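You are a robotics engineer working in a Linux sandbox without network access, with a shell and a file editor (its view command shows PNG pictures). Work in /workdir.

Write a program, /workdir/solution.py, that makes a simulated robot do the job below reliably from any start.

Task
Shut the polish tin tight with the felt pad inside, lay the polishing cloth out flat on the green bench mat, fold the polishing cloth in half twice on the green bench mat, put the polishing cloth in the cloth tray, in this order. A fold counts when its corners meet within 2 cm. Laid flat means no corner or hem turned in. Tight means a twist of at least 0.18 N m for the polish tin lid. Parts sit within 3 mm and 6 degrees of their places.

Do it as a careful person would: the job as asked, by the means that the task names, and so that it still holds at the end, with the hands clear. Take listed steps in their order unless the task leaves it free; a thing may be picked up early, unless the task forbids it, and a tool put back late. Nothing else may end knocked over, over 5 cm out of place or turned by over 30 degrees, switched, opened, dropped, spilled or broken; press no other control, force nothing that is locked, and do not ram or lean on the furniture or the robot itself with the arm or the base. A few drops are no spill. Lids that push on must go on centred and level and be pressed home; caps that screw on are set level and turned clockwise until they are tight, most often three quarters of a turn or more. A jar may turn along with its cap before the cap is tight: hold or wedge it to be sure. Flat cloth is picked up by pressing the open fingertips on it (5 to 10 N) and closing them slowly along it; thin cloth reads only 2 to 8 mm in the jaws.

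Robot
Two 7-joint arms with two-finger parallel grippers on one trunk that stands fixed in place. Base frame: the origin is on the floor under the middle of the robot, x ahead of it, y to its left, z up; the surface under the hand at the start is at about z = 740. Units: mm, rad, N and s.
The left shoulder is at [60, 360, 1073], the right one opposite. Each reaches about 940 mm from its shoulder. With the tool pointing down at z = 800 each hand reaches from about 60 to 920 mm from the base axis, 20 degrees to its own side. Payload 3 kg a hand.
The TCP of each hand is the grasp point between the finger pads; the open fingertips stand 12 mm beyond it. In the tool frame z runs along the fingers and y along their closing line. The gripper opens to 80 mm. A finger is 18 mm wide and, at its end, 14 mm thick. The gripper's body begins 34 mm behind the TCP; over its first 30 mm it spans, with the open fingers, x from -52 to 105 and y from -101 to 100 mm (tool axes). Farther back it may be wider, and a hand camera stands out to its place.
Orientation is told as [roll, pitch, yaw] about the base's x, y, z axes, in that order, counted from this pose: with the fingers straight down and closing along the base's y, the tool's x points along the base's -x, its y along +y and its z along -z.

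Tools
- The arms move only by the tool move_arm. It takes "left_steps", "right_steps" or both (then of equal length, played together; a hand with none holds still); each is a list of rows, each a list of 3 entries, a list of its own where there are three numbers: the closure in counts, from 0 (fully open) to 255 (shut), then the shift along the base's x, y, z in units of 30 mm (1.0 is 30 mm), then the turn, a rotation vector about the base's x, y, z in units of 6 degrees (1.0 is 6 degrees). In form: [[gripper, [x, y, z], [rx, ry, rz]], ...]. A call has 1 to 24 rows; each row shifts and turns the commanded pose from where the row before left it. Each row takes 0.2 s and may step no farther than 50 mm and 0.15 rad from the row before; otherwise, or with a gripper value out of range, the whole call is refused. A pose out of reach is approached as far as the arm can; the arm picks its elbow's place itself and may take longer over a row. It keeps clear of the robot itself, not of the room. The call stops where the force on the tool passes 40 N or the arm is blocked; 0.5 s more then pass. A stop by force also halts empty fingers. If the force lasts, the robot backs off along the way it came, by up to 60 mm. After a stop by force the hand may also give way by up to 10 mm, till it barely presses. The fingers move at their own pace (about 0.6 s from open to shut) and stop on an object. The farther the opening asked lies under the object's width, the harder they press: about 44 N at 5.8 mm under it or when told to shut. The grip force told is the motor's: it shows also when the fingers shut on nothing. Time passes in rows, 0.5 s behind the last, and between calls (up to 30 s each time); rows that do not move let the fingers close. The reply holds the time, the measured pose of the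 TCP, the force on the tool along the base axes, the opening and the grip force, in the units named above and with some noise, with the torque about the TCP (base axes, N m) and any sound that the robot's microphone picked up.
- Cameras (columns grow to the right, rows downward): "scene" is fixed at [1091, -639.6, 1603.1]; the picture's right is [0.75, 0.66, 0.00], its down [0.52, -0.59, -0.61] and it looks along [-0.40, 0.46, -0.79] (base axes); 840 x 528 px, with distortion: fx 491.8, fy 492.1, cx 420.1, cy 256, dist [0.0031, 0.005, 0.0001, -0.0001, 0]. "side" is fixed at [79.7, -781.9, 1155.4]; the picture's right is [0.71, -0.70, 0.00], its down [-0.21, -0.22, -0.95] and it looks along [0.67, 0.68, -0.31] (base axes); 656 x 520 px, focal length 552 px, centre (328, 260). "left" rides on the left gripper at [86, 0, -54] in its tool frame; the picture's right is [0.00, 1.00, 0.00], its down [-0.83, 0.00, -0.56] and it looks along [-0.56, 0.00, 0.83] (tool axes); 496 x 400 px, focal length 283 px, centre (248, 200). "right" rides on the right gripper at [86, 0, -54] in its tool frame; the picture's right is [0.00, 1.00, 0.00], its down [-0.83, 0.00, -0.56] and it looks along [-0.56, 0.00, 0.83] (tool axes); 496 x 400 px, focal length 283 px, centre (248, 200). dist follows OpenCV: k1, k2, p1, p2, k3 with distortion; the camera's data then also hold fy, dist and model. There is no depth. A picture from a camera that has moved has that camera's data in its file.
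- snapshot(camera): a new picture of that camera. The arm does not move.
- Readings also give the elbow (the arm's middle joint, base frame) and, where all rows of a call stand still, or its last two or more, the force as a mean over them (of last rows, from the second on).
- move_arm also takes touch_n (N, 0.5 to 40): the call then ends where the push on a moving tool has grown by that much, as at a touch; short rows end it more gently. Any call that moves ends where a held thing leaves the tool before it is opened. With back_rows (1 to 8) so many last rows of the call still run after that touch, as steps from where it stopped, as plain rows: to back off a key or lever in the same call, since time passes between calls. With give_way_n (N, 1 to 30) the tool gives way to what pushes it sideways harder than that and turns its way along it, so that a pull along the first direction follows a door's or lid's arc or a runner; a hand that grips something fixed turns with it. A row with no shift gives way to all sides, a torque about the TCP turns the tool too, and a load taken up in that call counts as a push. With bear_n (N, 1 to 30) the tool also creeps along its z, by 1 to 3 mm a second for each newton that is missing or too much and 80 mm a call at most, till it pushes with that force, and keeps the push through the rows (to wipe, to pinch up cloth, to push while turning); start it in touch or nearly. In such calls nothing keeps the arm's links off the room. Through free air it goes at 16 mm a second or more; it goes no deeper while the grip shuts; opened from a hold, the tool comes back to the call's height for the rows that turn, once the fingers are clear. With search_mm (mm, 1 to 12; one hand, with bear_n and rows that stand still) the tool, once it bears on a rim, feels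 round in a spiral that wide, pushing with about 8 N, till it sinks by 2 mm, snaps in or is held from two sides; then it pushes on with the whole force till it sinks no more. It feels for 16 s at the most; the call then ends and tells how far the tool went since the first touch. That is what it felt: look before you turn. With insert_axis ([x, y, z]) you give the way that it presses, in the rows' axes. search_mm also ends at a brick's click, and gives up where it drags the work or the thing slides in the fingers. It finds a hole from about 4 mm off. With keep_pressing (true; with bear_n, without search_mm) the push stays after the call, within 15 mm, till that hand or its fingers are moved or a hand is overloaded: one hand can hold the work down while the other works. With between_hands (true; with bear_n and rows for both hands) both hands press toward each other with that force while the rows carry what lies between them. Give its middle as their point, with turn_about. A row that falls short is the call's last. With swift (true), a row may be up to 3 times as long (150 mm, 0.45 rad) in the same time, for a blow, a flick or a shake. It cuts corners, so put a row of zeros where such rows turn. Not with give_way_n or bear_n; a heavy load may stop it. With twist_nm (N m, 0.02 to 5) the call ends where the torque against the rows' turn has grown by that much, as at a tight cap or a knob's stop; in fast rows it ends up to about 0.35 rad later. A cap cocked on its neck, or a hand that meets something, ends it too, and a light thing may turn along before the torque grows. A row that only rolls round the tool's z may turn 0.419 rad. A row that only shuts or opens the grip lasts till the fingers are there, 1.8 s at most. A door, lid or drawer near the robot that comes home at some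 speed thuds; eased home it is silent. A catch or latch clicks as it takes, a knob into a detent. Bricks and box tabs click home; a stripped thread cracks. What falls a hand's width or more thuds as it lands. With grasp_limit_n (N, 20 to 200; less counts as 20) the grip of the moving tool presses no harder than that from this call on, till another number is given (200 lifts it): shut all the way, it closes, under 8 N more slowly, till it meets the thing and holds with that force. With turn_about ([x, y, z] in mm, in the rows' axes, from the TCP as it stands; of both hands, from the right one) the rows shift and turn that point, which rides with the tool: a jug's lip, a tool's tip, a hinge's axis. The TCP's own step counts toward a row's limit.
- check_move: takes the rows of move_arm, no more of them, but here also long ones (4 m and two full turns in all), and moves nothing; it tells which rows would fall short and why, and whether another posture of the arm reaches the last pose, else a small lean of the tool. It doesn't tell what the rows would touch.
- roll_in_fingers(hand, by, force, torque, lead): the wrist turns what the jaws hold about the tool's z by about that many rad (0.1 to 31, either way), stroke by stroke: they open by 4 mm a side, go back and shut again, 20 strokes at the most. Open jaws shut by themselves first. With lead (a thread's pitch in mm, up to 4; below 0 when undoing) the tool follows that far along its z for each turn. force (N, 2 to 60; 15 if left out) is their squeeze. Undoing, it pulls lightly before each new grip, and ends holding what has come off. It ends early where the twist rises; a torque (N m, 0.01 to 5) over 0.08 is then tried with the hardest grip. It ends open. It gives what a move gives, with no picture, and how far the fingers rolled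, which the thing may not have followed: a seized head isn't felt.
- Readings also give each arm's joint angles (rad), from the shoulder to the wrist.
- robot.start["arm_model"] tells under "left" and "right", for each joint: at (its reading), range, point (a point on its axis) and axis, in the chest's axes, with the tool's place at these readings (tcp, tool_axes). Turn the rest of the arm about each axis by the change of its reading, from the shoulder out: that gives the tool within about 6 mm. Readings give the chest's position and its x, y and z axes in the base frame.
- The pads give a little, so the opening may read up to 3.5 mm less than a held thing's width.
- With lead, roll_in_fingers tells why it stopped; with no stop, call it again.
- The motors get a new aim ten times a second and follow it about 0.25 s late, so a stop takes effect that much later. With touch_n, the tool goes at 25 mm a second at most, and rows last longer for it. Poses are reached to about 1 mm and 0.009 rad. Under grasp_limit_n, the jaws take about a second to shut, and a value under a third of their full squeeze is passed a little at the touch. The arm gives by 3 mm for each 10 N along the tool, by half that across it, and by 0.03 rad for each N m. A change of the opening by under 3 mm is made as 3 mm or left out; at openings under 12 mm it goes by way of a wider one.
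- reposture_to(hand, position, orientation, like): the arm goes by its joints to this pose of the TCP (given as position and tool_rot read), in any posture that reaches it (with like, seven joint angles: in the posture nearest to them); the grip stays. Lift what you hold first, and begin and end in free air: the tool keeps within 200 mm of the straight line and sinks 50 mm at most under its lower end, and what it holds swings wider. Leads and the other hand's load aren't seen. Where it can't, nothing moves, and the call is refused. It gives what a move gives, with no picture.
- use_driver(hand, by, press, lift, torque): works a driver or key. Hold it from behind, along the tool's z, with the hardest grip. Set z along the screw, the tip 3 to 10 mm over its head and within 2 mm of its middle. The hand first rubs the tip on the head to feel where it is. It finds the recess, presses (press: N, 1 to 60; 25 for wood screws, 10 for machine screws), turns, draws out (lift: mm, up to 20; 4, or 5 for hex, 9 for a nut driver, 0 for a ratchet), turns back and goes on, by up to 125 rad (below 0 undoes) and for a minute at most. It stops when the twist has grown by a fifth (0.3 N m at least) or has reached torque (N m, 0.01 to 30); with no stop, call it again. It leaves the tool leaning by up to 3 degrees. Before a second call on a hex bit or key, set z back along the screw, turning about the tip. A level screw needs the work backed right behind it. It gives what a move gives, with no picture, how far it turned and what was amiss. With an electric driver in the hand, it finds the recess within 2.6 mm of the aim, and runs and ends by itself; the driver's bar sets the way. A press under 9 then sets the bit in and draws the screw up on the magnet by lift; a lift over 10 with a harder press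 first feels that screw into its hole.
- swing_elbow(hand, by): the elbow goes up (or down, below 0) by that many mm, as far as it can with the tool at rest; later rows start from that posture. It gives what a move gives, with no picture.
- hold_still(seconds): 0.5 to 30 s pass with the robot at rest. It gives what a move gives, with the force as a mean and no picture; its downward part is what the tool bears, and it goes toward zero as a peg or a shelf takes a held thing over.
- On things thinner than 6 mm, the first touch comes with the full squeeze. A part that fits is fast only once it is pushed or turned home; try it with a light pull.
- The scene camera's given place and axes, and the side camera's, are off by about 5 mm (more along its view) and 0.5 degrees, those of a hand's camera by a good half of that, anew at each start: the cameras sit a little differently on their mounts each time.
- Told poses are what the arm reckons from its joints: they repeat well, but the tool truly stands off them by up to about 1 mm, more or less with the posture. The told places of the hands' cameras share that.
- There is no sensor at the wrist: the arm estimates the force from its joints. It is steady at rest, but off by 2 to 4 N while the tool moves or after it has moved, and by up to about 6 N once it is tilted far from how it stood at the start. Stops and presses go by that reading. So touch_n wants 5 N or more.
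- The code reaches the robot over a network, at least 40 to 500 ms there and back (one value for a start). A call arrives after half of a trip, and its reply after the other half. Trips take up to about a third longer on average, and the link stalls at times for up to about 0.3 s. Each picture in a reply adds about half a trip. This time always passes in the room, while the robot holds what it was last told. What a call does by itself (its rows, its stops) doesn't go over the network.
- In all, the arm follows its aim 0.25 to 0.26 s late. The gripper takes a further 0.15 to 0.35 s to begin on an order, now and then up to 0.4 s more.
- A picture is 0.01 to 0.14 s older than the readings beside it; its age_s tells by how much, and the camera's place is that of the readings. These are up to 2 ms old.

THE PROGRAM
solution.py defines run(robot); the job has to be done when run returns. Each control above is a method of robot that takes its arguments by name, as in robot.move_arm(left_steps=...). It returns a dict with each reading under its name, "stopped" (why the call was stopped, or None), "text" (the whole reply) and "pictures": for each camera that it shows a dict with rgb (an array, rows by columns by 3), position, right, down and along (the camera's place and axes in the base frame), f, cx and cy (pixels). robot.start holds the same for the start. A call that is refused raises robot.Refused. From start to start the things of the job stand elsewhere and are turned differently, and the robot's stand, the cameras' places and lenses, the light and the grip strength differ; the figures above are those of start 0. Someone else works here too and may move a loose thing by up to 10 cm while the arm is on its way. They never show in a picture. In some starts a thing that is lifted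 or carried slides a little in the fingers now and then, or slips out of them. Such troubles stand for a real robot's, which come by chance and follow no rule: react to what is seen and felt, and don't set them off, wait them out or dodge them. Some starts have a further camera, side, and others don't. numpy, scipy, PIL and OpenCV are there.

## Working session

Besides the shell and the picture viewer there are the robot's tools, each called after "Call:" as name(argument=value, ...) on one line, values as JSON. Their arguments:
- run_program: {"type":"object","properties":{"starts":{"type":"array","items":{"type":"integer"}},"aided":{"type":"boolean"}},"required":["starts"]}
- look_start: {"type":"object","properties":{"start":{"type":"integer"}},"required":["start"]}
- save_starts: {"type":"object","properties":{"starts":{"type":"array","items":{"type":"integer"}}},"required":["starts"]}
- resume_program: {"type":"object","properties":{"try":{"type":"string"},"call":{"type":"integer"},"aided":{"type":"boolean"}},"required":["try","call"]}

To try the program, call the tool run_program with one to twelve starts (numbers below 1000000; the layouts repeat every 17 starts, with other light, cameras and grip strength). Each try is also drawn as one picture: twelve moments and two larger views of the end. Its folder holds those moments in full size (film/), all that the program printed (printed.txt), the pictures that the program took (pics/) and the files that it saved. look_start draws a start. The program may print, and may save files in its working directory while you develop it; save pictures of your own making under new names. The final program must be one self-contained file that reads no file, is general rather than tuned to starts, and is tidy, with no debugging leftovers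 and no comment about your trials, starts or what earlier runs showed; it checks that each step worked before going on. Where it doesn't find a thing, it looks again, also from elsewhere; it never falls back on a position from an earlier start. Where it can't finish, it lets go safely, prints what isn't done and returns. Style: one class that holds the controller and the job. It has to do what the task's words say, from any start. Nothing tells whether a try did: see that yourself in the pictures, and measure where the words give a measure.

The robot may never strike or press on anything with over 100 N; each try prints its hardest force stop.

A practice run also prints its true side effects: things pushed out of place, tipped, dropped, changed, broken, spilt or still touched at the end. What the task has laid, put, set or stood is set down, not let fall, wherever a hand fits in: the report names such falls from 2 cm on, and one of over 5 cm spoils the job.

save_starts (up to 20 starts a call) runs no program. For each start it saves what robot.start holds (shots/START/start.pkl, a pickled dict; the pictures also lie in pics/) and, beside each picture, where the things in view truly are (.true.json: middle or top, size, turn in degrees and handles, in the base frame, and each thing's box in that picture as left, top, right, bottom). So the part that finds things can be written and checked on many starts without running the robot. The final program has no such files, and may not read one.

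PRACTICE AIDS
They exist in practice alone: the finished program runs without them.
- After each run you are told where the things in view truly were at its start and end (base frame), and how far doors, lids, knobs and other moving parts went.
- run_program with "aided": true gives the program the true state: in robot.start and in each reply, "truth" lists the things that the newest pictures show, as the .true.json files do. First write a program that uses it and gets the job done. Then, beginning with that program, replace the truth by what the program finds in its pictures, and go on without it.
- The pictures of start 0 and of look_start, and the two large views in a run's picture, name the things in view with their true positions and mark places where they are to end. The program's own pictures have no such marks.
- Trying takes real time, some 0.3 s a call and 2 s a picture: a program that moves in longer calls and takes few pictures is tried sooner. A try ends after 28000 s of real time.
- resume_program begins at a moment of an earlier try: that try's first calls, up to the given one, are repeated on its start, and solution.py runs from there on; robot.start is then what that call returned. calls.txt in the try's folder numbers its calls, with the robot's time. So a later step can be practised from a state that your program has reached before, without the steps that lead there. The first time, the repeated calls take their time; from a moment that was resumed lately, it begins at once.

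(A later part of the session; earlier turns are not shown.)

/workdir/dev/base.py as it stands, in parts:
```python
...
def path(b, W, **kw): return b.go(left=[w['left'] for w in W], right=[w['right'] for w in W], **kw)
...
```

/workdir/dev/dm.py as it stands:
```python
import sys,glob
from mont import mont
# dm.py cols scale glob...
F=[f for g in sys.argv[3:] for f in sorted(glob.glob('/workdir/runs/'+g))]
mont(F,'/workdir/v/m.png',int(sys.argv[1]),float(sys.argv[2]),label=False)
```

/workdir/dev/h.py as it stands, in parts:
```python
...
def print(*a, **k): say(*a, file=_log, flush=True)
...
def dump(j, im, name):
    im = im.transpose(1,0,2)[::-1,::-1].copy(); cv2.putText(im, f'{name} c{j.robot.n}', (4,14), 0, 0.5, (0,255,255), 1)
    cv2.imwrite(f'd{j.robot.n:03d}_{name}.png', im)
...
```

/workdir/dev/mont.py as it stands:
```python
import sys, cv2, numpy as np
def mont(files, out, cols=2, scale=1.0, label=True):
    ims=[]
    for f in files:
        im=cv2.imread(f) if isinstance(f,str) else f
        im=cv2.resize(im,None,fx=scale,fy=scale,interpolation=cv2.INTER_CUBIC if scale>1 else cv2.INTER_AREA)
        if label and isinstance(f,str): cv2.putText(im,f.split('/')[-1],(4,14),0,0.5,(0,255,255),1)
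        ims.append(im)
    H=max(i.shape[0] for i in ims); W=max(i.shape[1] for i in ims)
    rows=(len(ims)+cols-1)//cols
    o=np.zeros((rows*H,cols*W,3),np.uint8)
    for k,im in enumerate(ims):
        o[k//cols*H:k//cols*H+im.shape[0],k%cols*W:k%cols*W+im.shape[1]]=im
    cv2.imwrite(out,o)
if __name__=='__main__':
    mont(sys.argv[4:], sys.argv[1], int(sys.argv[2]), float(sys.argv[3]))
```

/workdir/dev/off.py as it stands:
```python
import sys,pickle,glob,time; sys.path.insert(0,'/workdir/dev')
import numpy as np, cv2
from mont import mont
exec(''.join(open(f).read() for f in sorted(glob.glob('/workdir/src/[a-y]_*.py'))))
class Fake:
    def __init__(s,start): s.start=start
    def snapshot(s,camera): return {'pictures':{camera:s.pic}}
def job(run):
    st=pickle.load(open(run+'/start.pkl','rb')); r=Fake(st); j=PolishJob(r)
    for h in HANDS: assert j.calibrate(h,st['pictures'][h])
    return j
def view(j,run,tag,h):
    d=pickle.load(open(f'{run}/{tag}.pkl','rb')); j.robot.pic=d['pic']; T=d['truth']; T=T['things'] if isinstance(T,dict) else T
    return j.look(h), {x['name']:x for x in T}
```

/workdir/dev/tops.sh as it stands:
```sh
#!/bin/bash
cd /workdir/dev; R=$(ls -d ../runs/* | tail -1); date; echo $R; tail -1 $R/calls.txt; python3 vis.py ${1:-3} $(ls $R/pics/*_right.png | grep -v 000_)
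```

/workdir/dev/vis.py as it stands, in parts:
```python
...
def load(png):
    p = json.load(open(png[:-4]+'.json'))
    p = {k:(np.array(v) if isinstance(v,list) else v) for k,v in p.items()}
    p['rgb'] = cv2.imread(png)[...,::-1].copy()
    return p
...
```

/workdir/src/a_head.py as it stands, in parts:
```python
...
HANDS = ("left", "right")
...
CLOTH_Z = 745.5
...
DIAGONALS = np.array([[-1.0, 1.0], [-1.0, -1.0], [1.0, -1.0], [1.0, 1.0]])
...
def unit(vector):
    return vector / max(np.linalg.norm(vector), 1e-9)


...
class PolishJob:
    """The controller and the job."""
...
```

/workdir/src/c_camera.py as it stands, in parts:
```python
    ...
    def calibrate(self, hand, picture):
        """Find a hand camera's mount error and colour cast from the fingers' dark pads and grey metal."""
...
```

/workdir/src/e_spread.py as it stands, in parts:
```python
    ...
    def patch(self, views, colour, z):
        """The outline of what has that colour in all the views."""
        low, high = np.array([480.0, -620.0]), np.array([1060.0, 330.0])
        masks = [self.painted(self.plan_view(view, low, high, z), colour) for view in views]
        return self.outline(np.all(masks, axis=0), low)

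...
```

```bash
cd /workdir/dev; cat > all.sh <<'E'
#!/bin/bash
# all.sh [run number]: logs of a run from the last spreading look on
n=${1:-$(ls /workdir/runs | tail -1 | cut -c1-3)}
for r in /workdir/runs/${n}_*; do echo "== $(basename $r) spreads $(grep -c 'spread TRUE' $r/log.txt)"; l=$(grep -n 'spread TRUE' $r/log.txt | tail -1 | cut -d: -f1); tail -n +${l:-1} $r/log.txt | grep -v "${X:-cover\|ends \|]  TRUE}" | sed 's/array//g' | cut -c1-${W:-170}; grep -A12 Traceback $r/printed.txt; done
E
chmod +x all.sh; ./all.sh; python dm.py 4 0.75 '068_*/d*fold?.png'
```

```text
== 068_start0 spreads 30
  [177 t=345.8] spread TRUE (572,137,2) (681,-32,24) (887,-195,1) (907,136,1) open 0.68 top 774.0
Traceback (most recent call last):
  File "solution.py", line 563, in run
    c=j.lay_flat(); F=j.fold_across(c); survey(j,'fold1',heading(-SKEW))
  File "solution.py", line 360, in lay_flat
    raise Unfinished("the cloth does not lie flat")
<run_path>.Unfinished: the cloth does not lie flat
== 068_start1 spreads 8
  [45 t=90.1] spread TRUE (570,144,1) (573,-197,1) (910,-196,1) (909,135,1) open 0.99 top 762.0
  pinch {'left': (([738.7, 118. ]), ([739.2, 117.4, 757.4]), 2.7), 'right': (([ 740.4, -182.9]), ([ 741.4, -182.5,  758. ]), 2.7)}
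  [53] HANG A(-28,-10,z34) B(312,-0,z32) C(320,2,z34) D(-19,1,z35)
  [55] stop=None ('l', [814.7, 83.5, 790.0], [0.3, -0.1, -1.3], 2.3) ('r', [724.5, -206.3, 787.5], [0.1, 0.6, -0.8], 2.7) left hand OOR: row 16 (row 16: the arm is stretc
  [57 t=114.6] fold1 TRUE (597,324,37) (667,71,2) (676,66,1) (640,333,34) open 0.3 top 943.0
     top-bottom (inward, leftward): left [-38.1 -21.8] right [-10.1   2. ] max all 272
  tips [676.  68. 676.  68. 821. 154. 677.  68.] edges [49.   0.  -5.9  0. ] 0.0037872244
  tips [676.  68. 676.  68. 821. 154. 677.  68.] edges [49.   0.  -4.3  0. ] 0.004665367
  tips [676.  68. 676.  68. 821. 154. 677.  68.] edges [49.   0.  47.7  0. ] 0.0
  [75] stop=None ('l', [736.0, 114.2, 814.4], [14.5, 16.9, -7.9], 0.0) ('r', [702.1, -47.9, 871.6], [-14.7, -18.4, 8.6], 80.2) right hand OOR: row 13 (row 13: the arm wou
  [76] stop=None ('l', [735.8, 112.5, 814.3], [16.1, 20.5, -5.6], 47.9) ('r', [702.1, -47.4, 869.4], [-15.4, -20.4, 6.2], 47.9) right hand OOR: row 1 (row 1: the arm woul
  [77] stop=None ('l', [735.8, 112.5, 814.3], [16.1, 20.5, -5.5], 47.9) ('r', [702.1, -47.4, 869.4], [-15.2, -20.3, 6.1], 47.9) left hand OOR: row 1 (row 1: the arm would
  pinch {'left': (([724.5,  96.6]), ([736.8, 110.3, 791.9]), 0.0), 'right': (([738.2, 104.6]), ([701.7, -48.5, 850.3]), 0.0)}
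  [79] stop=stopped in row 1 (left hand): the arm was blocked (hand on t ('l', [736.2, 109.5, 791.8], [0.4, -0.4, 0.4], 0.0) ('r', [702.1, -48.8, 850.3], [-1.1, -0.4, -0.
  [80] HANG A(-187,-191,z21) B(-11,19,z3) C(11,13,z1) D(-186,-134,z-3)
  [81] stop=stopped in row 3 (left hand): the arm was blocked (hand on t ('l', [740.5, 110.6, 806.9], [0.9, 0.8, -0.6], 0.0) ('r', [697.9, -41.6, 861.7], [0.3, 1.4, 2.0],
  [83 t=158.0] fold2 TRUE (589,333,21) (757,116,3) (747,96,1) (644,320,-3) open 0.31 top 798.0
     FOLD2 (along spine, outward): A(-111,102,z21) B(86,-89,z3) C(79,-110,z1) D(-54,97,z-3) max 285.5
== 068_start2 spreads 13
  [70 t=128.1] spread TRUE (568,143,1) (574,-199,1) (910,-200,1) (908,134,1) open 1.0 top 761.0
  pinch {'left': (([735.8, 118. ]), ([736.5, 117.6, 757.9]), 5.0), 'right': (([ 741.4, -185.9]), ([ 742.2, -185.8,  758. ]), 2.4)}
  [78] HANG A(-23,-4,z29) B(317,1,z34) C(331,4,z35) D(-10,8,z22)
  [80] stop=None ('l', [815.2, 84.5, 791.0], [0.0, -1.7, -1.2], 2.0) ('r', [724.1, -207.5, 788.2], [0.8, -0.1, -1.4], 2.4) left hand OOR: row 16 (row 16: the arm is stret
  [82 t=154.6] fold1 TRUE (596,338,41) (667,38,3) (679,25,1) (618,315,22) open 0.33 top 936.0
     top-bottom (inward, leftward): left [-28.   15.1] right [-15.4   8.7] max all 326
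  tips [677.  28. 677.  28. 819. 117. 681.  28.] edges [49.   0.  -4.3  0. ] 0.0047835694
  tips [677.  28. 677.  28. 819. 117. 681.  28.] edges [49.   0.  -3.6  0. ] 0.0043379595
  tips [677.  28. 677.  28. 819. 117. 681.  28.] edges [49.   0.  43.5  0. ] 0.0
  [100] stop=None ('l', [738.2, 74.0, 813.5], [14.8, 19.0, -6.9], 0.0) ('r', [701.3, -80.7, 874.6], [-14.0, -18.2, 8.5], 80.0) right hand OOR: row 12 (row 12: the arm wou
  [101] stop=None ('l', [737.6, 72.8, 812.8], [15.5, 20.3, -4.6], 47.6) ('r', [701.3, -82.2, 873.5], [-15.6, -20.7, 5.7], 48.0) right hand OOR: row 1 (row 1: the arm woul
  [102] stop=None ('l', [737.6, 72.8, 812.8], [15.5, 20.1, -4.5], 47.6) ('r', [701.3, -82.2, 873.5], [-15.6, -20.6, 5.5], 48.0) left hand OOR: row 1 (row 1: the arm would
  pinch {'left': (([725.1,  57.3]), ([738.7,  72.2, 792.1]), 0.0), 'right': (([739.3,  66. ]), ([699.8, -82.9, 855.6]), 0.0)}
  [104] stop=stopped in row 1 (left hand): the arm was blocked (hand on t ('l', [737.9, 71.0, 791.7], [0.2, -1.0, 0.7], 0.0) ('r', [700.1, -82.5, 855.8], [-0.6, 0.5, 1.4]
  [105] HANG A(-172,-193,z1) B(-7,15,z5) C(17,14,z1) D(-192,-173,z-3)
  [106] stop=stopped in row 4 (right hand): the force on the tool passed  ('l', [740.9, 75.9, 811.1], [1.6, -1.5, 0.4], 0.0) ('r', [695.8, -66.9, 869.2], [-2.1, 2.5, 0.3]
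  [108 t=197.6] fold2 TRUE (592,284,1) (754,74,5) (747,51,1) (616,299,-3) open 0.36 top 804.0
     FOLD2 (along spine, outward): A(-99,94,z1) B(90,-91,z5) C(87,-115,z1) D(-78,112,z-3) max 280.5
== 068_start4 spreads 12
  [65 t=126.2] spread TRUE (570,144,1) (573,-198,1) (909,-200,1) (909,134,1) open 1.0 top 760.0
  pinch {'left': (([739.7, 119. ]), ([741.2, 118.4, 758.4]), 2.7), 'right': (([ 740.4, -184. ]), ([ 740.9, -183.1,  758. ]), 2.7)}
  [73] HANG A(-23,-9,z32) B(316,-3,z33) C(324,6,z34) D(-16,6,z32)
  [75] stop=None ('l', [814.8, 83.6, 792.9], [0.2, -0.4, 0.9], 2.7) ('r', [726.3, -207.8, 787.7], [0.3, -0.5, 1.7], 2.7) left hand OOR: row 16 (row 16: the arm is stretch
  [77 t=151.8] fold1 TRUE (602,305,34) (669,62,2) (679,58,1) (641,325,30) open 0.29 top 941.0
     top-bottom (inward, leftward): left [-30.9 -31.1] right [-10.7   0.7] max all 271
  tips [678.  59. 678.  59. 822. 145. 682.  59.] edges [49.   0.  -5.4  0. ] 0.0050758193
  tips [678.  59. 678.  59. 822. 145. 682.  59.] edges [49.   0.  -2.2  0. ] 0.0033844907
  tips [678.  59. 678.  59. 822. 145. 682.  59.] edges [49.   0.  46.2  0. ] 0.0
  [95] stop=None ('l', [737.2, 99.5, 814.5], [7.5, 11.8, -3.2], 0.0) ('r', [701.9, -62.6, 873.1], [-5.4, -11.8, 4.4], 80.2) right hand OOR: row 12 (row 12: the arm would 
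  [96] stop=None ('l', [736.7, 98.6, 813.4], [7.3, 14.8, -0.8], 48.3) ('r', [702.1, -63.6, 871.6], [-6.8, -13.0, 3.4], 47.9) right hand OOR: row 1 (row 1: the arm would m
  [97] stop=None ('l', [737.3, 101.1, 808.2], [12.8, 18.8, -3.0], 48.3) ('r', [702.6, -58.7, 866.8], [-10.6, -18.8, 3.3], 47.9) right hand OOR: row 1 (row 1: the arm woul
  pinch {'left': (([726.7,  87.3]), ([737.7, 100.3, 790.6]), 0.0), 'right': (([740.8,  95.5]), ([702. , -60.2, 850.6]), 0.0)}
  [99] stop=stopped in row 1 (left hand): the arm was blocked (hand on t ('l', [737.4, 99.3, 790.9], [0.9, 1.3, 0.2], 0.0) ('r', [702.3, -60.4, 850.0], [1.2, -0.2, 1.2], 
  [100] HANG A(-151,-180,z3) B(-2,12,z5) C(9,14,z1) D(-177,-124,z-1)
  [101] stop=stopped in row 3 (left hand): the arm was blocked (hand on t ('l', [740.8, 99.1, 804.0], [0.8, 0.5, -1.0], 0.0) ('r', [699.8, -54.4, 862.0], [0.0, 0.5, 1.5],
  [103 t=193.1] fold2 TRUE (594,285,3) (750,99,5) (749,88,1) (654,299,-1) open 0.32 top 797.0
     FOLD2 (along spine, outward): A(-105,78,z3) B(76,-84,z5) C(76,-95,z1) D(-47,101,z-1) max 250.7
== 068_start5 spreads 17
  [90 t=211.2] spread TRUE (569,146,1) (575,-198,1) (907,-198,1) (909,136,1) open 1.0 top 752.0
  pinch {'left': (([740.2, 119. ]), ([740.4, 118. , 757.3]), 2.6), 'right': (([ 742.1, -183.1]), ([ 743. , -183. ,  758.6]), 7.3)}
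  [98] HANG A(-31,-12,z34) B(310,-4,z26) C(318,1,z30) D(-20,1,z35)
  [100] stop=None ('l', [813.7, 82.4, 792.2], [-0.5, 0.7, -0.4], 2.6) ('r', [725.6, -208.1, 788.0], [-0.3, 0.4, 0.3], 2.3) left hand OOR: row 16 (row 16: the arm is stret
  [102 t=243.0] fold1 TRUE (594,328,38) (673,67,2) (681,62,1) (634,336,35) open 0.3 top 942.0
     top-bottom (inward, leftward): left [-35.6 -20. ] right [-9.2  2.3] max all 282
  tips [682.  63. 682.  63. 824. 153. 683.  63.] edges [49.   0.  -5.9  0. ] 0.0042708567
  tips [682.  63. 682.  63. 824. 153. 683.  63.] edges [49.   0.  -3.7  0. ] 0.0024473765
  tips [682.  63. 682.  63. 824. 153. 683.  63.] edges [49.   0.  43.3  0. ] 0.0
  [120] stop=None ('l', [740.7, 108.6, 816.6], [9.5, 17.9, -6.7], 0.0) ('r', [706.0, -51.5, 871.2], [-11.7, -18.0, 5.3], 79.9) right hand OOR: row 13 (row 13: the arm wou
  [121] stop=None ('l', [740.6, 108.1, 815.8], [12.2, 20.2, -6.2], 47.9) ('r', [705.9, -50.7, 870.0], [-13.3, -20.7, 5.4], 47.9) right hand OOR: row 1 (row 1: the arm wou
  [122] stop=None ('l', [740.6, 108.1, 815.9], [12.1, 20.2, -6.0], 47.9) ('r', [705.9, -50.7, 870.1], [-13.3, -20.8, 5.2], 47.9) left hand OOR: row 1 (row 1: the arm woul
  pinch {'left': (([729.6,  93. ]), ([741.6, 107. , 796.1]), 0.0), 'right': (([743.2, 101.5]), ([705.2, -51.9, 853. ]), 0.0)}
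  [124] stop=None ('l', [742.0, 108.2, 795.9], [11.5, 22.0, 0.4], 0.0) ('r', [705.8, -50.6, 852.8], [-12.5, -21.7, 0.5], 0.0) right hand OOR: row 1 (row 1: the arm would 
  [125] HANG A(-194,-175,z19) B(-13,19,z5) C(11,17,z1) D(-173,-143,z-2)
  [126] stop=stopped in row 1 (left hand): the arm was blocked (hand on t ('l', [741.6, 106.6, 796.0], [-3.0, 2.2, 0.8], 0.0) ('r', [706.0, -50.4, 853.0], [-0.4, 0.1, 1.0
  [128 t=297.1] fold2 TRUE (614,336,19) (763,117,5) (756,94,1) (641,309,-2) open 0.27 top 813.0
     FOLD2 (along spine, outward): A(-96,110,z19) B(82,-86,z5) C(79,-110,z1) D(-65,87,z-2) max 281.2
== 068_start6 spreads 25
  [132 t=259.4] spread TRUE (571,144,1) (575,-198,1) (904,-200,1) (910,132,1) open 0.99 top 762.0
  pinch {'left': (([739.4, 119.5]), ([740.6, 118.6, 758.1]), 2.7), 'right': (([ 737., -180.]), ([ 737.3, -179. ,  757.7]), 3.0)}
  [140] HANG A(-28,-3,z34) B(311,-18,z37) C(325,33,z53) D(-9,5,z34)
  [142] stop=None ('l', [813.5, 82.4, 791.4], [-1.0, -3.1, -0.8], 2.7) ('r', [724.9, -205.0, 788.1], [0.4, -0.4, 0.0], 2.4) left hand OOR: row 16 (row 16: the arm is stre
  [144 t=287.4] fold1 TRUE (608,357,43) (655,38,1) (683,38,1) (624,344,39) open 0.34 top 933.0
     top-bottom (inward, leftward): left [-19.2   7.4] right [-26.6  -8.7] max all 330
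  tips [684.  40. 654.  40. 810. 125. 684.  40.] edges [ 49.    0.  -14.5   0. ] 0.0018131051
  tips [684.  40. 654.  40. 810. 125. 684.  40.] edges [49.   0.   6.4  0. ] 0.0013172547
  tips [684.  40. 654.  40. 810. 125. 684.  40.] edges [49.   0.  47.1  0. ] 0.0
  [162] stop=stopped in row 13 (right hand): the force on the tool passed ('l', [727.6, 71.5, 814.5], [-0.5, 0.0, 0.9], 0.0) ('r', [693.2, -92.3, 878.2], [-1.1, -2.3, 1.0
  [163] stop=None ('l', [729.9, 82.4, 806.8], [12.1, 16.0, -3.3], 48.6) ('r', [697.8, -76.4, 868.1], [-12.2, -18.0, 5.5], 47.5) right hand OOR: row 2 (row 2: the arm woul
  [164] stop=None ('l', [731.8, 85.4, 804.7], [16.7, 21.5, -7.2], 48.6) ('r', [699.0, -70.6, 865.2], [-17.0, -23.0, 9.1], 47.5) left hand OOR: row 1 (row 1: the arm would
  pinch {'left': (([718.4,  66.9]), ([732.7,  83.8, 784.7]), 0.0), 'right': (([735.6,  76.3]), ([698.2, -70.8, 848.4]), 0.0)}
  [166] stop=stopped in row 1 (left hand): the arm was blocked (hand on t ('l', [731.8, 82.7, 784.9], [0.1, -0.6, 0.9], 0.0) ('r', [699.1, -70.9, 848.6], [0.7, -2.0, 0.2]
  [167] HANG A(-209,-193,z-3) B(-2,18,z3) C(17,17,z1) D(-221,-154,z-3)
  [168] stop=stopped in row 3 (left hand): the arm was blocked (hand on t ('l', [737.1, 88.8, 799.7], [0.2, 0.7, -0.5], 0.0) ('r', [695.0, -62.0, 860.3], [0.1, -2.1, -0.1
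  [170 t=331.8] fold2 TRUE (586,327,-3) (750,81,3) (745,63,1) (627,331,-3) open 0.36 top 790.0
     FOLD2 (along spine, outward): A(-108,113,z-3) B(89,-108,z3) C(86,-127,z1) D(-68,122,z-3) max 308.2
```

View /workdir/v/m.png

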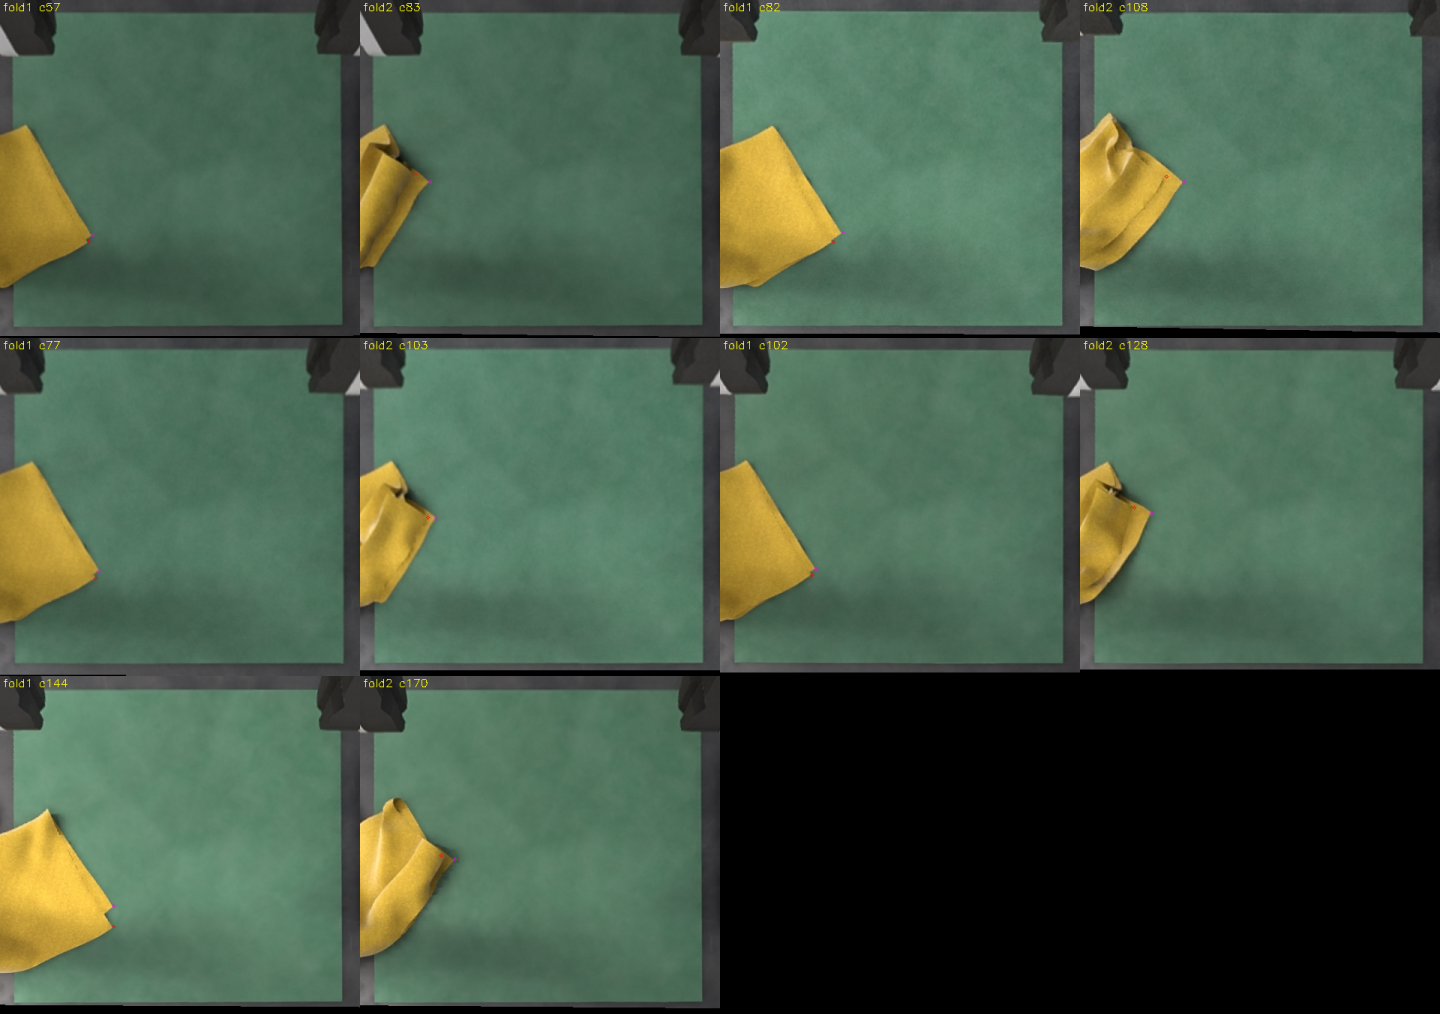

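```bash
cd /workdir/dev; python - <<'E'
import glob
from mont import mont
F=sorted(glob.glob('/workdir/runs/068_start0/d*spread.png'))
mont(F[:18],'/workdir/v/m.png',6,0.55,label=False)
E
grep -v "cover" ../runs/068_start0/log.txt | cut -c1-130 | head -28
```

```text
  [4 t=5.0] spread TRUE (660,30,1) (696,-147,1) (853,-97,1) (822,87,1) open 0.33 top 794.0
  [11 t=17.7] spread TRUE (660,30,1) (692,-244,1) (853,-97,1) (824,155,1) open 0.52 top 793.0
  [18 t=33.0] spread TRUE (576,135,1) (646,-199,1) (853,-97,1) (824,155,1) open 0.64 top 786.0
  [25 t=49.4] spread TRUE (576,135,1) (646,-199,1) (901,-184,1) (839,145,1) open 0.72 top 783.0
  [30 t=61.0] spread TRUE (577,136,1) (581,-199,1) (897,-184,1) (905,132,1) open 0.88 top 776.0
  [35 t=70.7] spread TRUE (575,137,1) (581,-199,1) (900,-215,1) (904,125,1) open 0.93 top 765.0
  [40 t=79.8] spread TRUE (572,141,1) (581,-199,1) (908,-205,1) (904,125,1) open 0.94 top 765.0
  [45 t=88.6] spread TRUE (571,141,1) (575,-201,1) (902,-206,1) (907,129,1) open 0.97 top 760.0
  [50 t=97.1] spread TRUE (571,141,1) (575,-201,1) (893,-195,1) (907,129,1) open 0.95 top 761.0
  [55 t=106.2] spread TRUE (571,141,1) (575,-201,1) (858,-165,2) (907,129,1) open 0.9 top 778.0
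  [62 t=120.6] spread TRUE (567,142,1) (608,-180,1) (799,-114,8) (876,106,1) open 0.61 top 804.0
  [64] stop=stopped in row 24 (right hand): the force on the tool passed ('l', [586.0, 125.2, 758.2], [0.1, -0.5, 3.5], 0.0) ('r',
  [67 t=133.8] spread TRUE (568,141,1) (603,-178,1) (890,-202,1) (875,108,1) open 0.78 top 786.0
  [72 t=143.8] spread TRUE (568,141,1) (572,-197,1) (889,-193,1) (901,135,1) open 0.9 top 777.0
  [77 t=152.5] spread TRUE (568,141,1) (572,-197,1) (853,-150,1) (901,135,1) open 0.84 top 784.0
  [84 t=165.5] spread TRUE (547,154,1) (593,-146,1) (785,-71,3) (817,152,1) open 0.5 top 797.0
  [89 t=177.2] spread TRUE (551,142,1) (595,-146,1) (899,-189,1) (830,122,1) open 0.76 top 778.0
  [91] stop=stopped in row 14 (left hand): the force on the tool passed  ('l', [894.9, 125.2, 759.2], [-3.6, 1.1, 5.0], 0.0) ('r',
  [94 t=186.9] spread TRUE (550,140,1) (599,-148,1) (897,-187,1) (853,124,1) open 0.82 top 773.0
  [99 t=196.0] spread TRUE (577,154,1) (599,-149,1) (896,-185,1) (879,133,1) open 0.84 top 774.0
  [104 t=205.5] spread TRUE (577,146,1) (600,-151,1) (893,-188,1) (880,133,1) open 0.83 top 774.0
  [109 t=214.6] spread TRUE (559,125,1) (600,-154,1) (885,-198,1) (883,127,1) open 0.82 top 772.0
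  [114 t=224.0] spread TRUE (572,140,1) (600,-154,3) (884,-199,1) (912,127,1) open 0.84 top 773.0
  [121 t=236.4] spread TRUE (572,137,2) (688,-47,31) (882,-199,1) (912,127,1) open 0.66 top 775.0
  [123] stop=stopped in row 21 (right hand): the force on the tool passed ('l', [888.9, 119.6, 761.1], [0.3, -0.3, 1.3], 0.0) ('r'
  [128 t=251.4] spread TRUE (572,137,2) (692,-39,24) (882,-199,1) (910,130,1) open 0.67 top 773.0
  [130] stop=stopped in row 16 (right hand): the force on the tool passed ('l', [894.6, 118.9, 761.1], [-1.0, 0.7, 1.7], 0.0) ('r'
  [135 t=267.3] spread TRUE (572,137,2) (686,-36,28) (882,-199,1) (910,130,1) open 0.66 top 773.0
```

View /workdir/v/m.png

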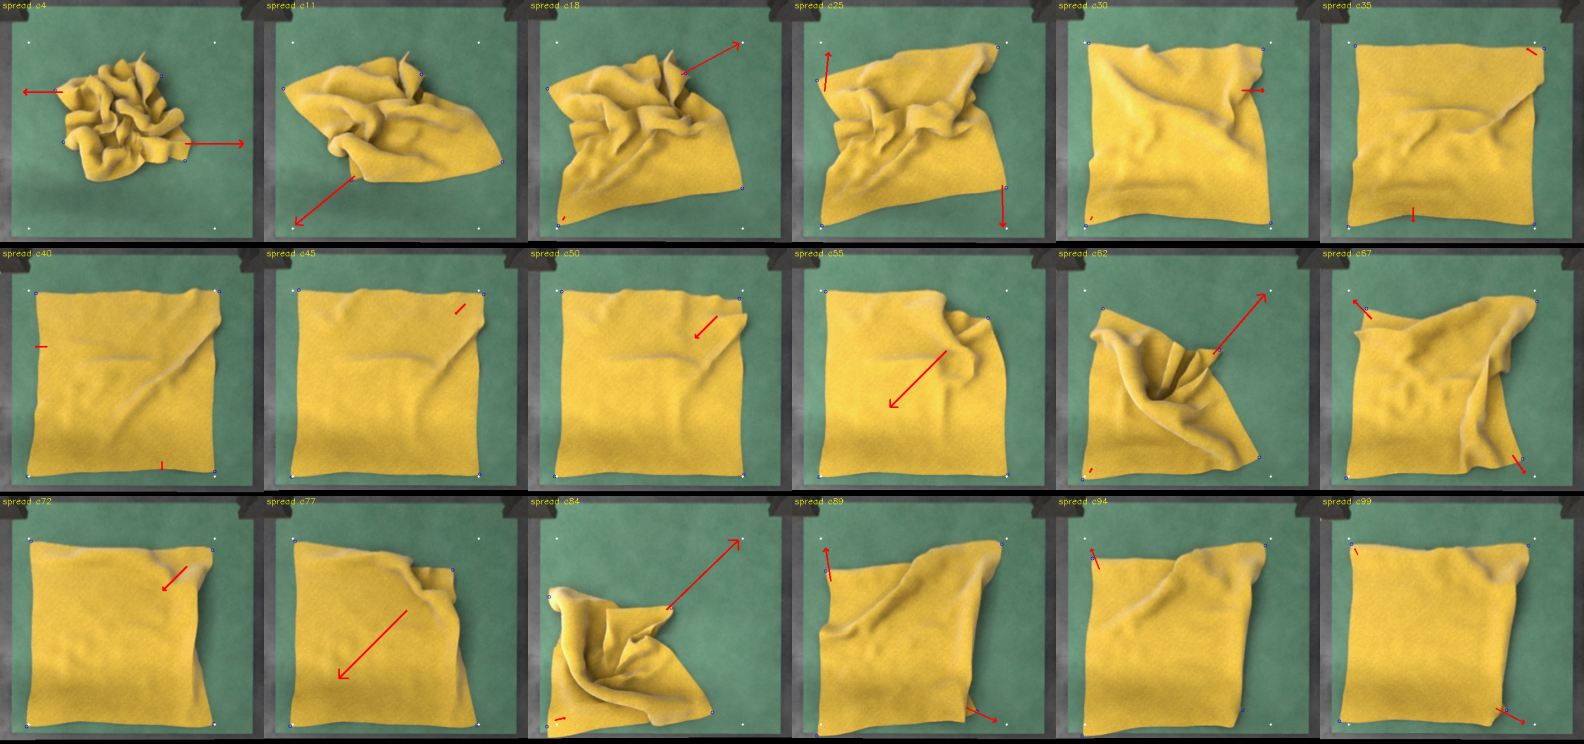

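```bash
cd /workdir/dev; python - <<'E'
import glob
from mont import mont
F=sorted(glob.glob('/workdir/runs/068_start5/d*spread.png'))[3:15]+sorted(glob.glob('/workdir/runs/068_start6/d*spread.png'))[3:23]
mont(F,'/workdir/v/m.png',8,0.43,label=False)
E
cat ../runs/068_start0/pics/$(ls ../runs/068_start0/pics | grep json | head -1); ls ../runs/068_start0/pics | head -8
```

```text
{"position": [540.8, 258.0, 1112.2], "right": [-0.0004, 1.0, 0.0003], "down": [0.8264, 0.0002, 0.563], "along": [0.563, 0.0005, -0.8264], "f": 283.1, "cx": 248.0, "cy": 200.0, "age_s": 0.026}000_left.json
000_left.png
000_right.json
000_right.png
000_scene.json
000_scene.png
000_side.json
000_side.png
```

View /workdir/v/m.png

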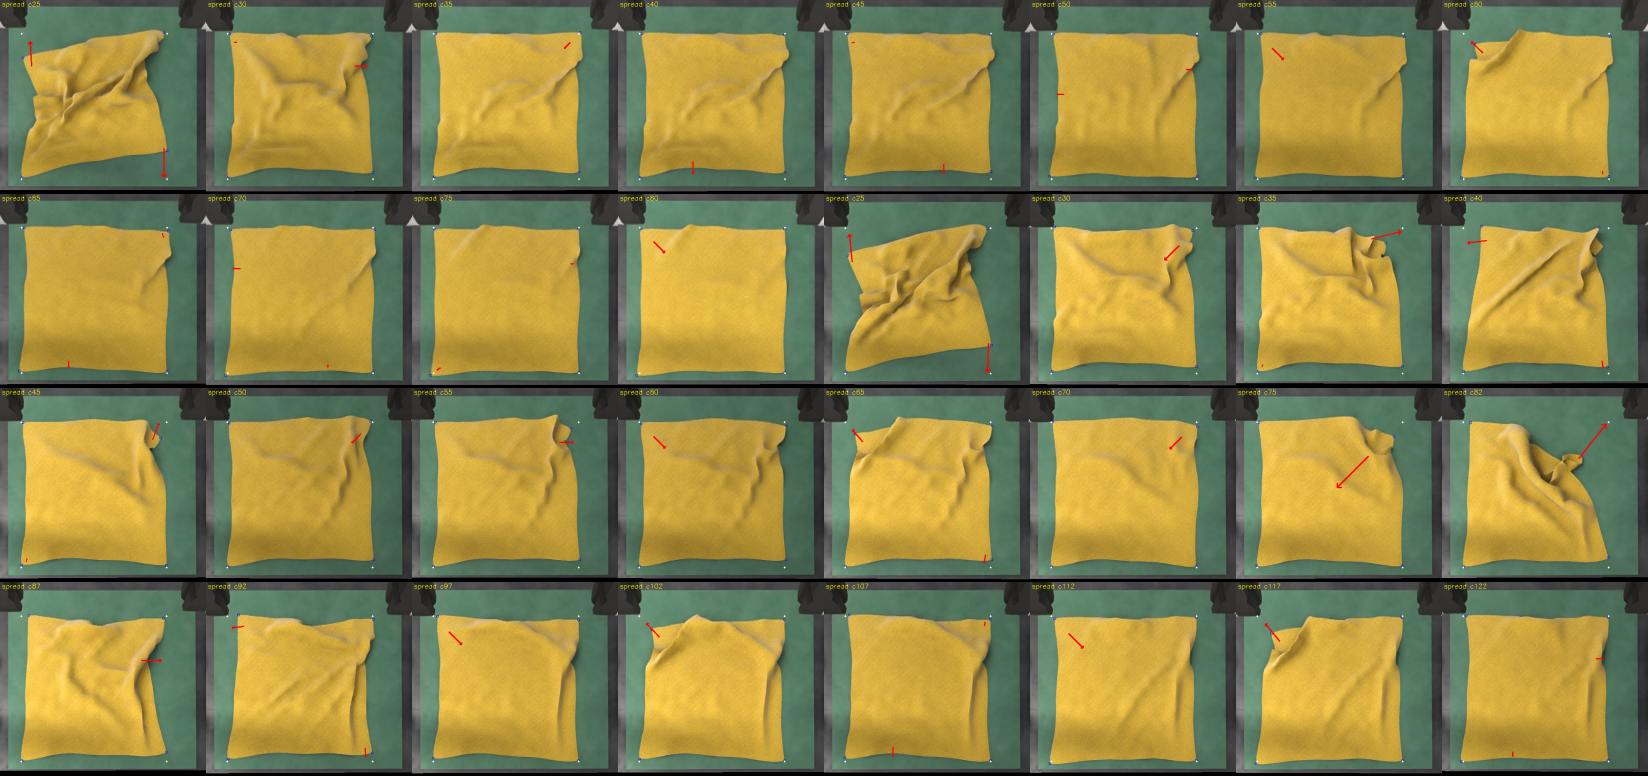

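```bash
cd /workdir/dev; cat >> off.py <<'E'
import json,re,os
def pic(f):
    p=json.load(open(f[:-4]+'.json')); p['rgb']=cv2.imread(f)[...,::-1].copy(); return p
def job2(run):
    st={'left_grip_width':80.,'right_grip_width':80.}; j=PolishJob(Fake(st))
    for h in HANDS: assert j.calibrate(h,pic(f'{run}/pics/000_{h}.png'))
    return j
def look(j,f):
    j.robot.pic=pic(f); return j.look('left' if 'left' in os.path.basename(f) else 'right')
E
cat > ds.py <<'E'
from off import *
D=[]
for run in sorted(glob.glob('/workdir/runs/05[4-8]_*')+glob.glob('/workdir/runs/068_*')):
    if not os.path.exists(run+'/log.txt') or not os.path.exists(run+'/pics/000_left.png'): continue
    T=[np.array(eval('['+','.join(re.findall(r'\([-\d,]+\)',l))+']'),float) for l in open(run+'/log.txt') if 'spread TRUE' in l]
    F=[f for f in sorted(glob.glob(run+'/pics/*_right.png'))[1:] if abs(json.load(open(f[:-4]+'.json'))['right'][1]-1)<0.01 and json.load(open(f[:-4]+'.json'))['position'][2]>1050]
    try: j=job2(run)
    except AssertionError: continue
    F=F[1:]
    print(run,len(T),len(F))
    for f,P in zip(F,T):
        o=j.patch([look(j,f)],'yellow',CLOTH_Z); D.append((f,o,P))
pickle.dump(D,open('ds.pkl','wb'))
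E
python ds.py
```

```text
/workdir/runs/055_start0 12 12
/workdir/runs/055_start1 12 12
/workdir/runs/055_start2 12 12
/workdir/runs/056_start0 10 10
/workdir/runs/056_start1 10 10
/workdir/runs/056_start2 12 12
/workdir/runs/058_start2 13 13
/workdir/runs/058_start3 10 10
/workdir/runs/058_start4 9 9
/workdir/runs/058_start5 16 16
/workdir/runs/058_start6 11 11
/workdir/runs/058_start7 11 11
/workdir/runs/068_start0 30 30
/workdir/runs/068_start1 8 11
/workdir/runs/068_start2 13 16
/workdir/runs/068_start4 12 15
/workdir/runs/068_start5 17 20
/workdir/runs/068_start6 25 28
```

```bash
cd /workdir/dev; cat > ds2.py <<'E'
from off import *
D=pickle.load(open('ds.pkl','rb'))
def angles(o,k):
    back, ahead = np.roll(o, k, axis=0) - o, np.roll(o, -k, axis=0) - o
    w = np.sign(cv2.contourArea(o, True))
    return np.degrees(np.arctan2(w * (ahead[:, 0] * back[:, 1] - ahead[:, 1] * back[:, 0]),(ahead * back).sum(1))) % 360.0
R=[]
for f,o,P in D:
    cover=cv2.contourArea(o)/338**2
    if cover<0.78: continue
    for i,dg in enumerate(DIAGONALS):
        out=o[(o@dg).argmax()]; dep=cv2.pointPolygonTest(o,tuple(P[i,:2]),True); near=np.linalg.norm(o-out,axis=1)<25
        loc=o[np.linalg.norm(o-out,axis=1)<70]; box=((loc*dg).max(0)).sum()/2**.5-out@unit(dg)
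        R.append((f[14:24]+f[-13:-10],i,cover,dep,np.linalg.norm(out-P[i,:2]),angles(o,9)[near].min(),angles(o,16)[near].min(),box))
A=np.array([r[1:] for r in R])
for i in range(4):
    m=(A[:,0]==i)&(A[:,2]<3.5)&(A[:,3]<25); print(i,m.sum(),'a9',np.percentile(A[m,4],[5,50,90,97,100]).round(),'a16',np.percentile(A[m,5],[5,50,90,97,100]).round(),'box',np.percentile(A[m,6],[5,50,90,97,100]).round())
for r in R:
    if r[3]>=3.5 or r[4]>=25: print(r[0],r[1],*['%.2f'%r[2]]+['%.0f'%x for x in r[3:]])
E
python ds2.py
```

```text
0 149 a9 [ 90.  96. 103. 103. 108.] a16 [90. 93. 94. 97. 97.] box [1. 1. 2. 2. 2.]
1 147 a9 [ 96. 102. 103. 108. 117.] a16 [ 93.  97. 100. 101. 131.] box [ 1.  2.  3.  4. 21.]
2 145 a9 [ 96. 108. 120. 124. 132.] a16 [ 96. 101. 111. 114. 118.] box [ 2.  5.  8. 14. 29.]
3 149 a9 [102. 108. 109. 114. 115.] a16 [ 95. 100. 101. 104. 108.] box [ 1.  3.  4.  8. 16.]
056_start2047 2 0.83 43 45 157 154 30
068_start0119 1 0.81 -0 31 122 114 13
068_start0136 1 0.82 4 37 127 117 18
068_start6051 2 0.83 -4 43 65 52 6
068_start6058 2 0.91 -4 54 136 126 25
068_start6071 2 0.91 -4 48 102 97 23
```

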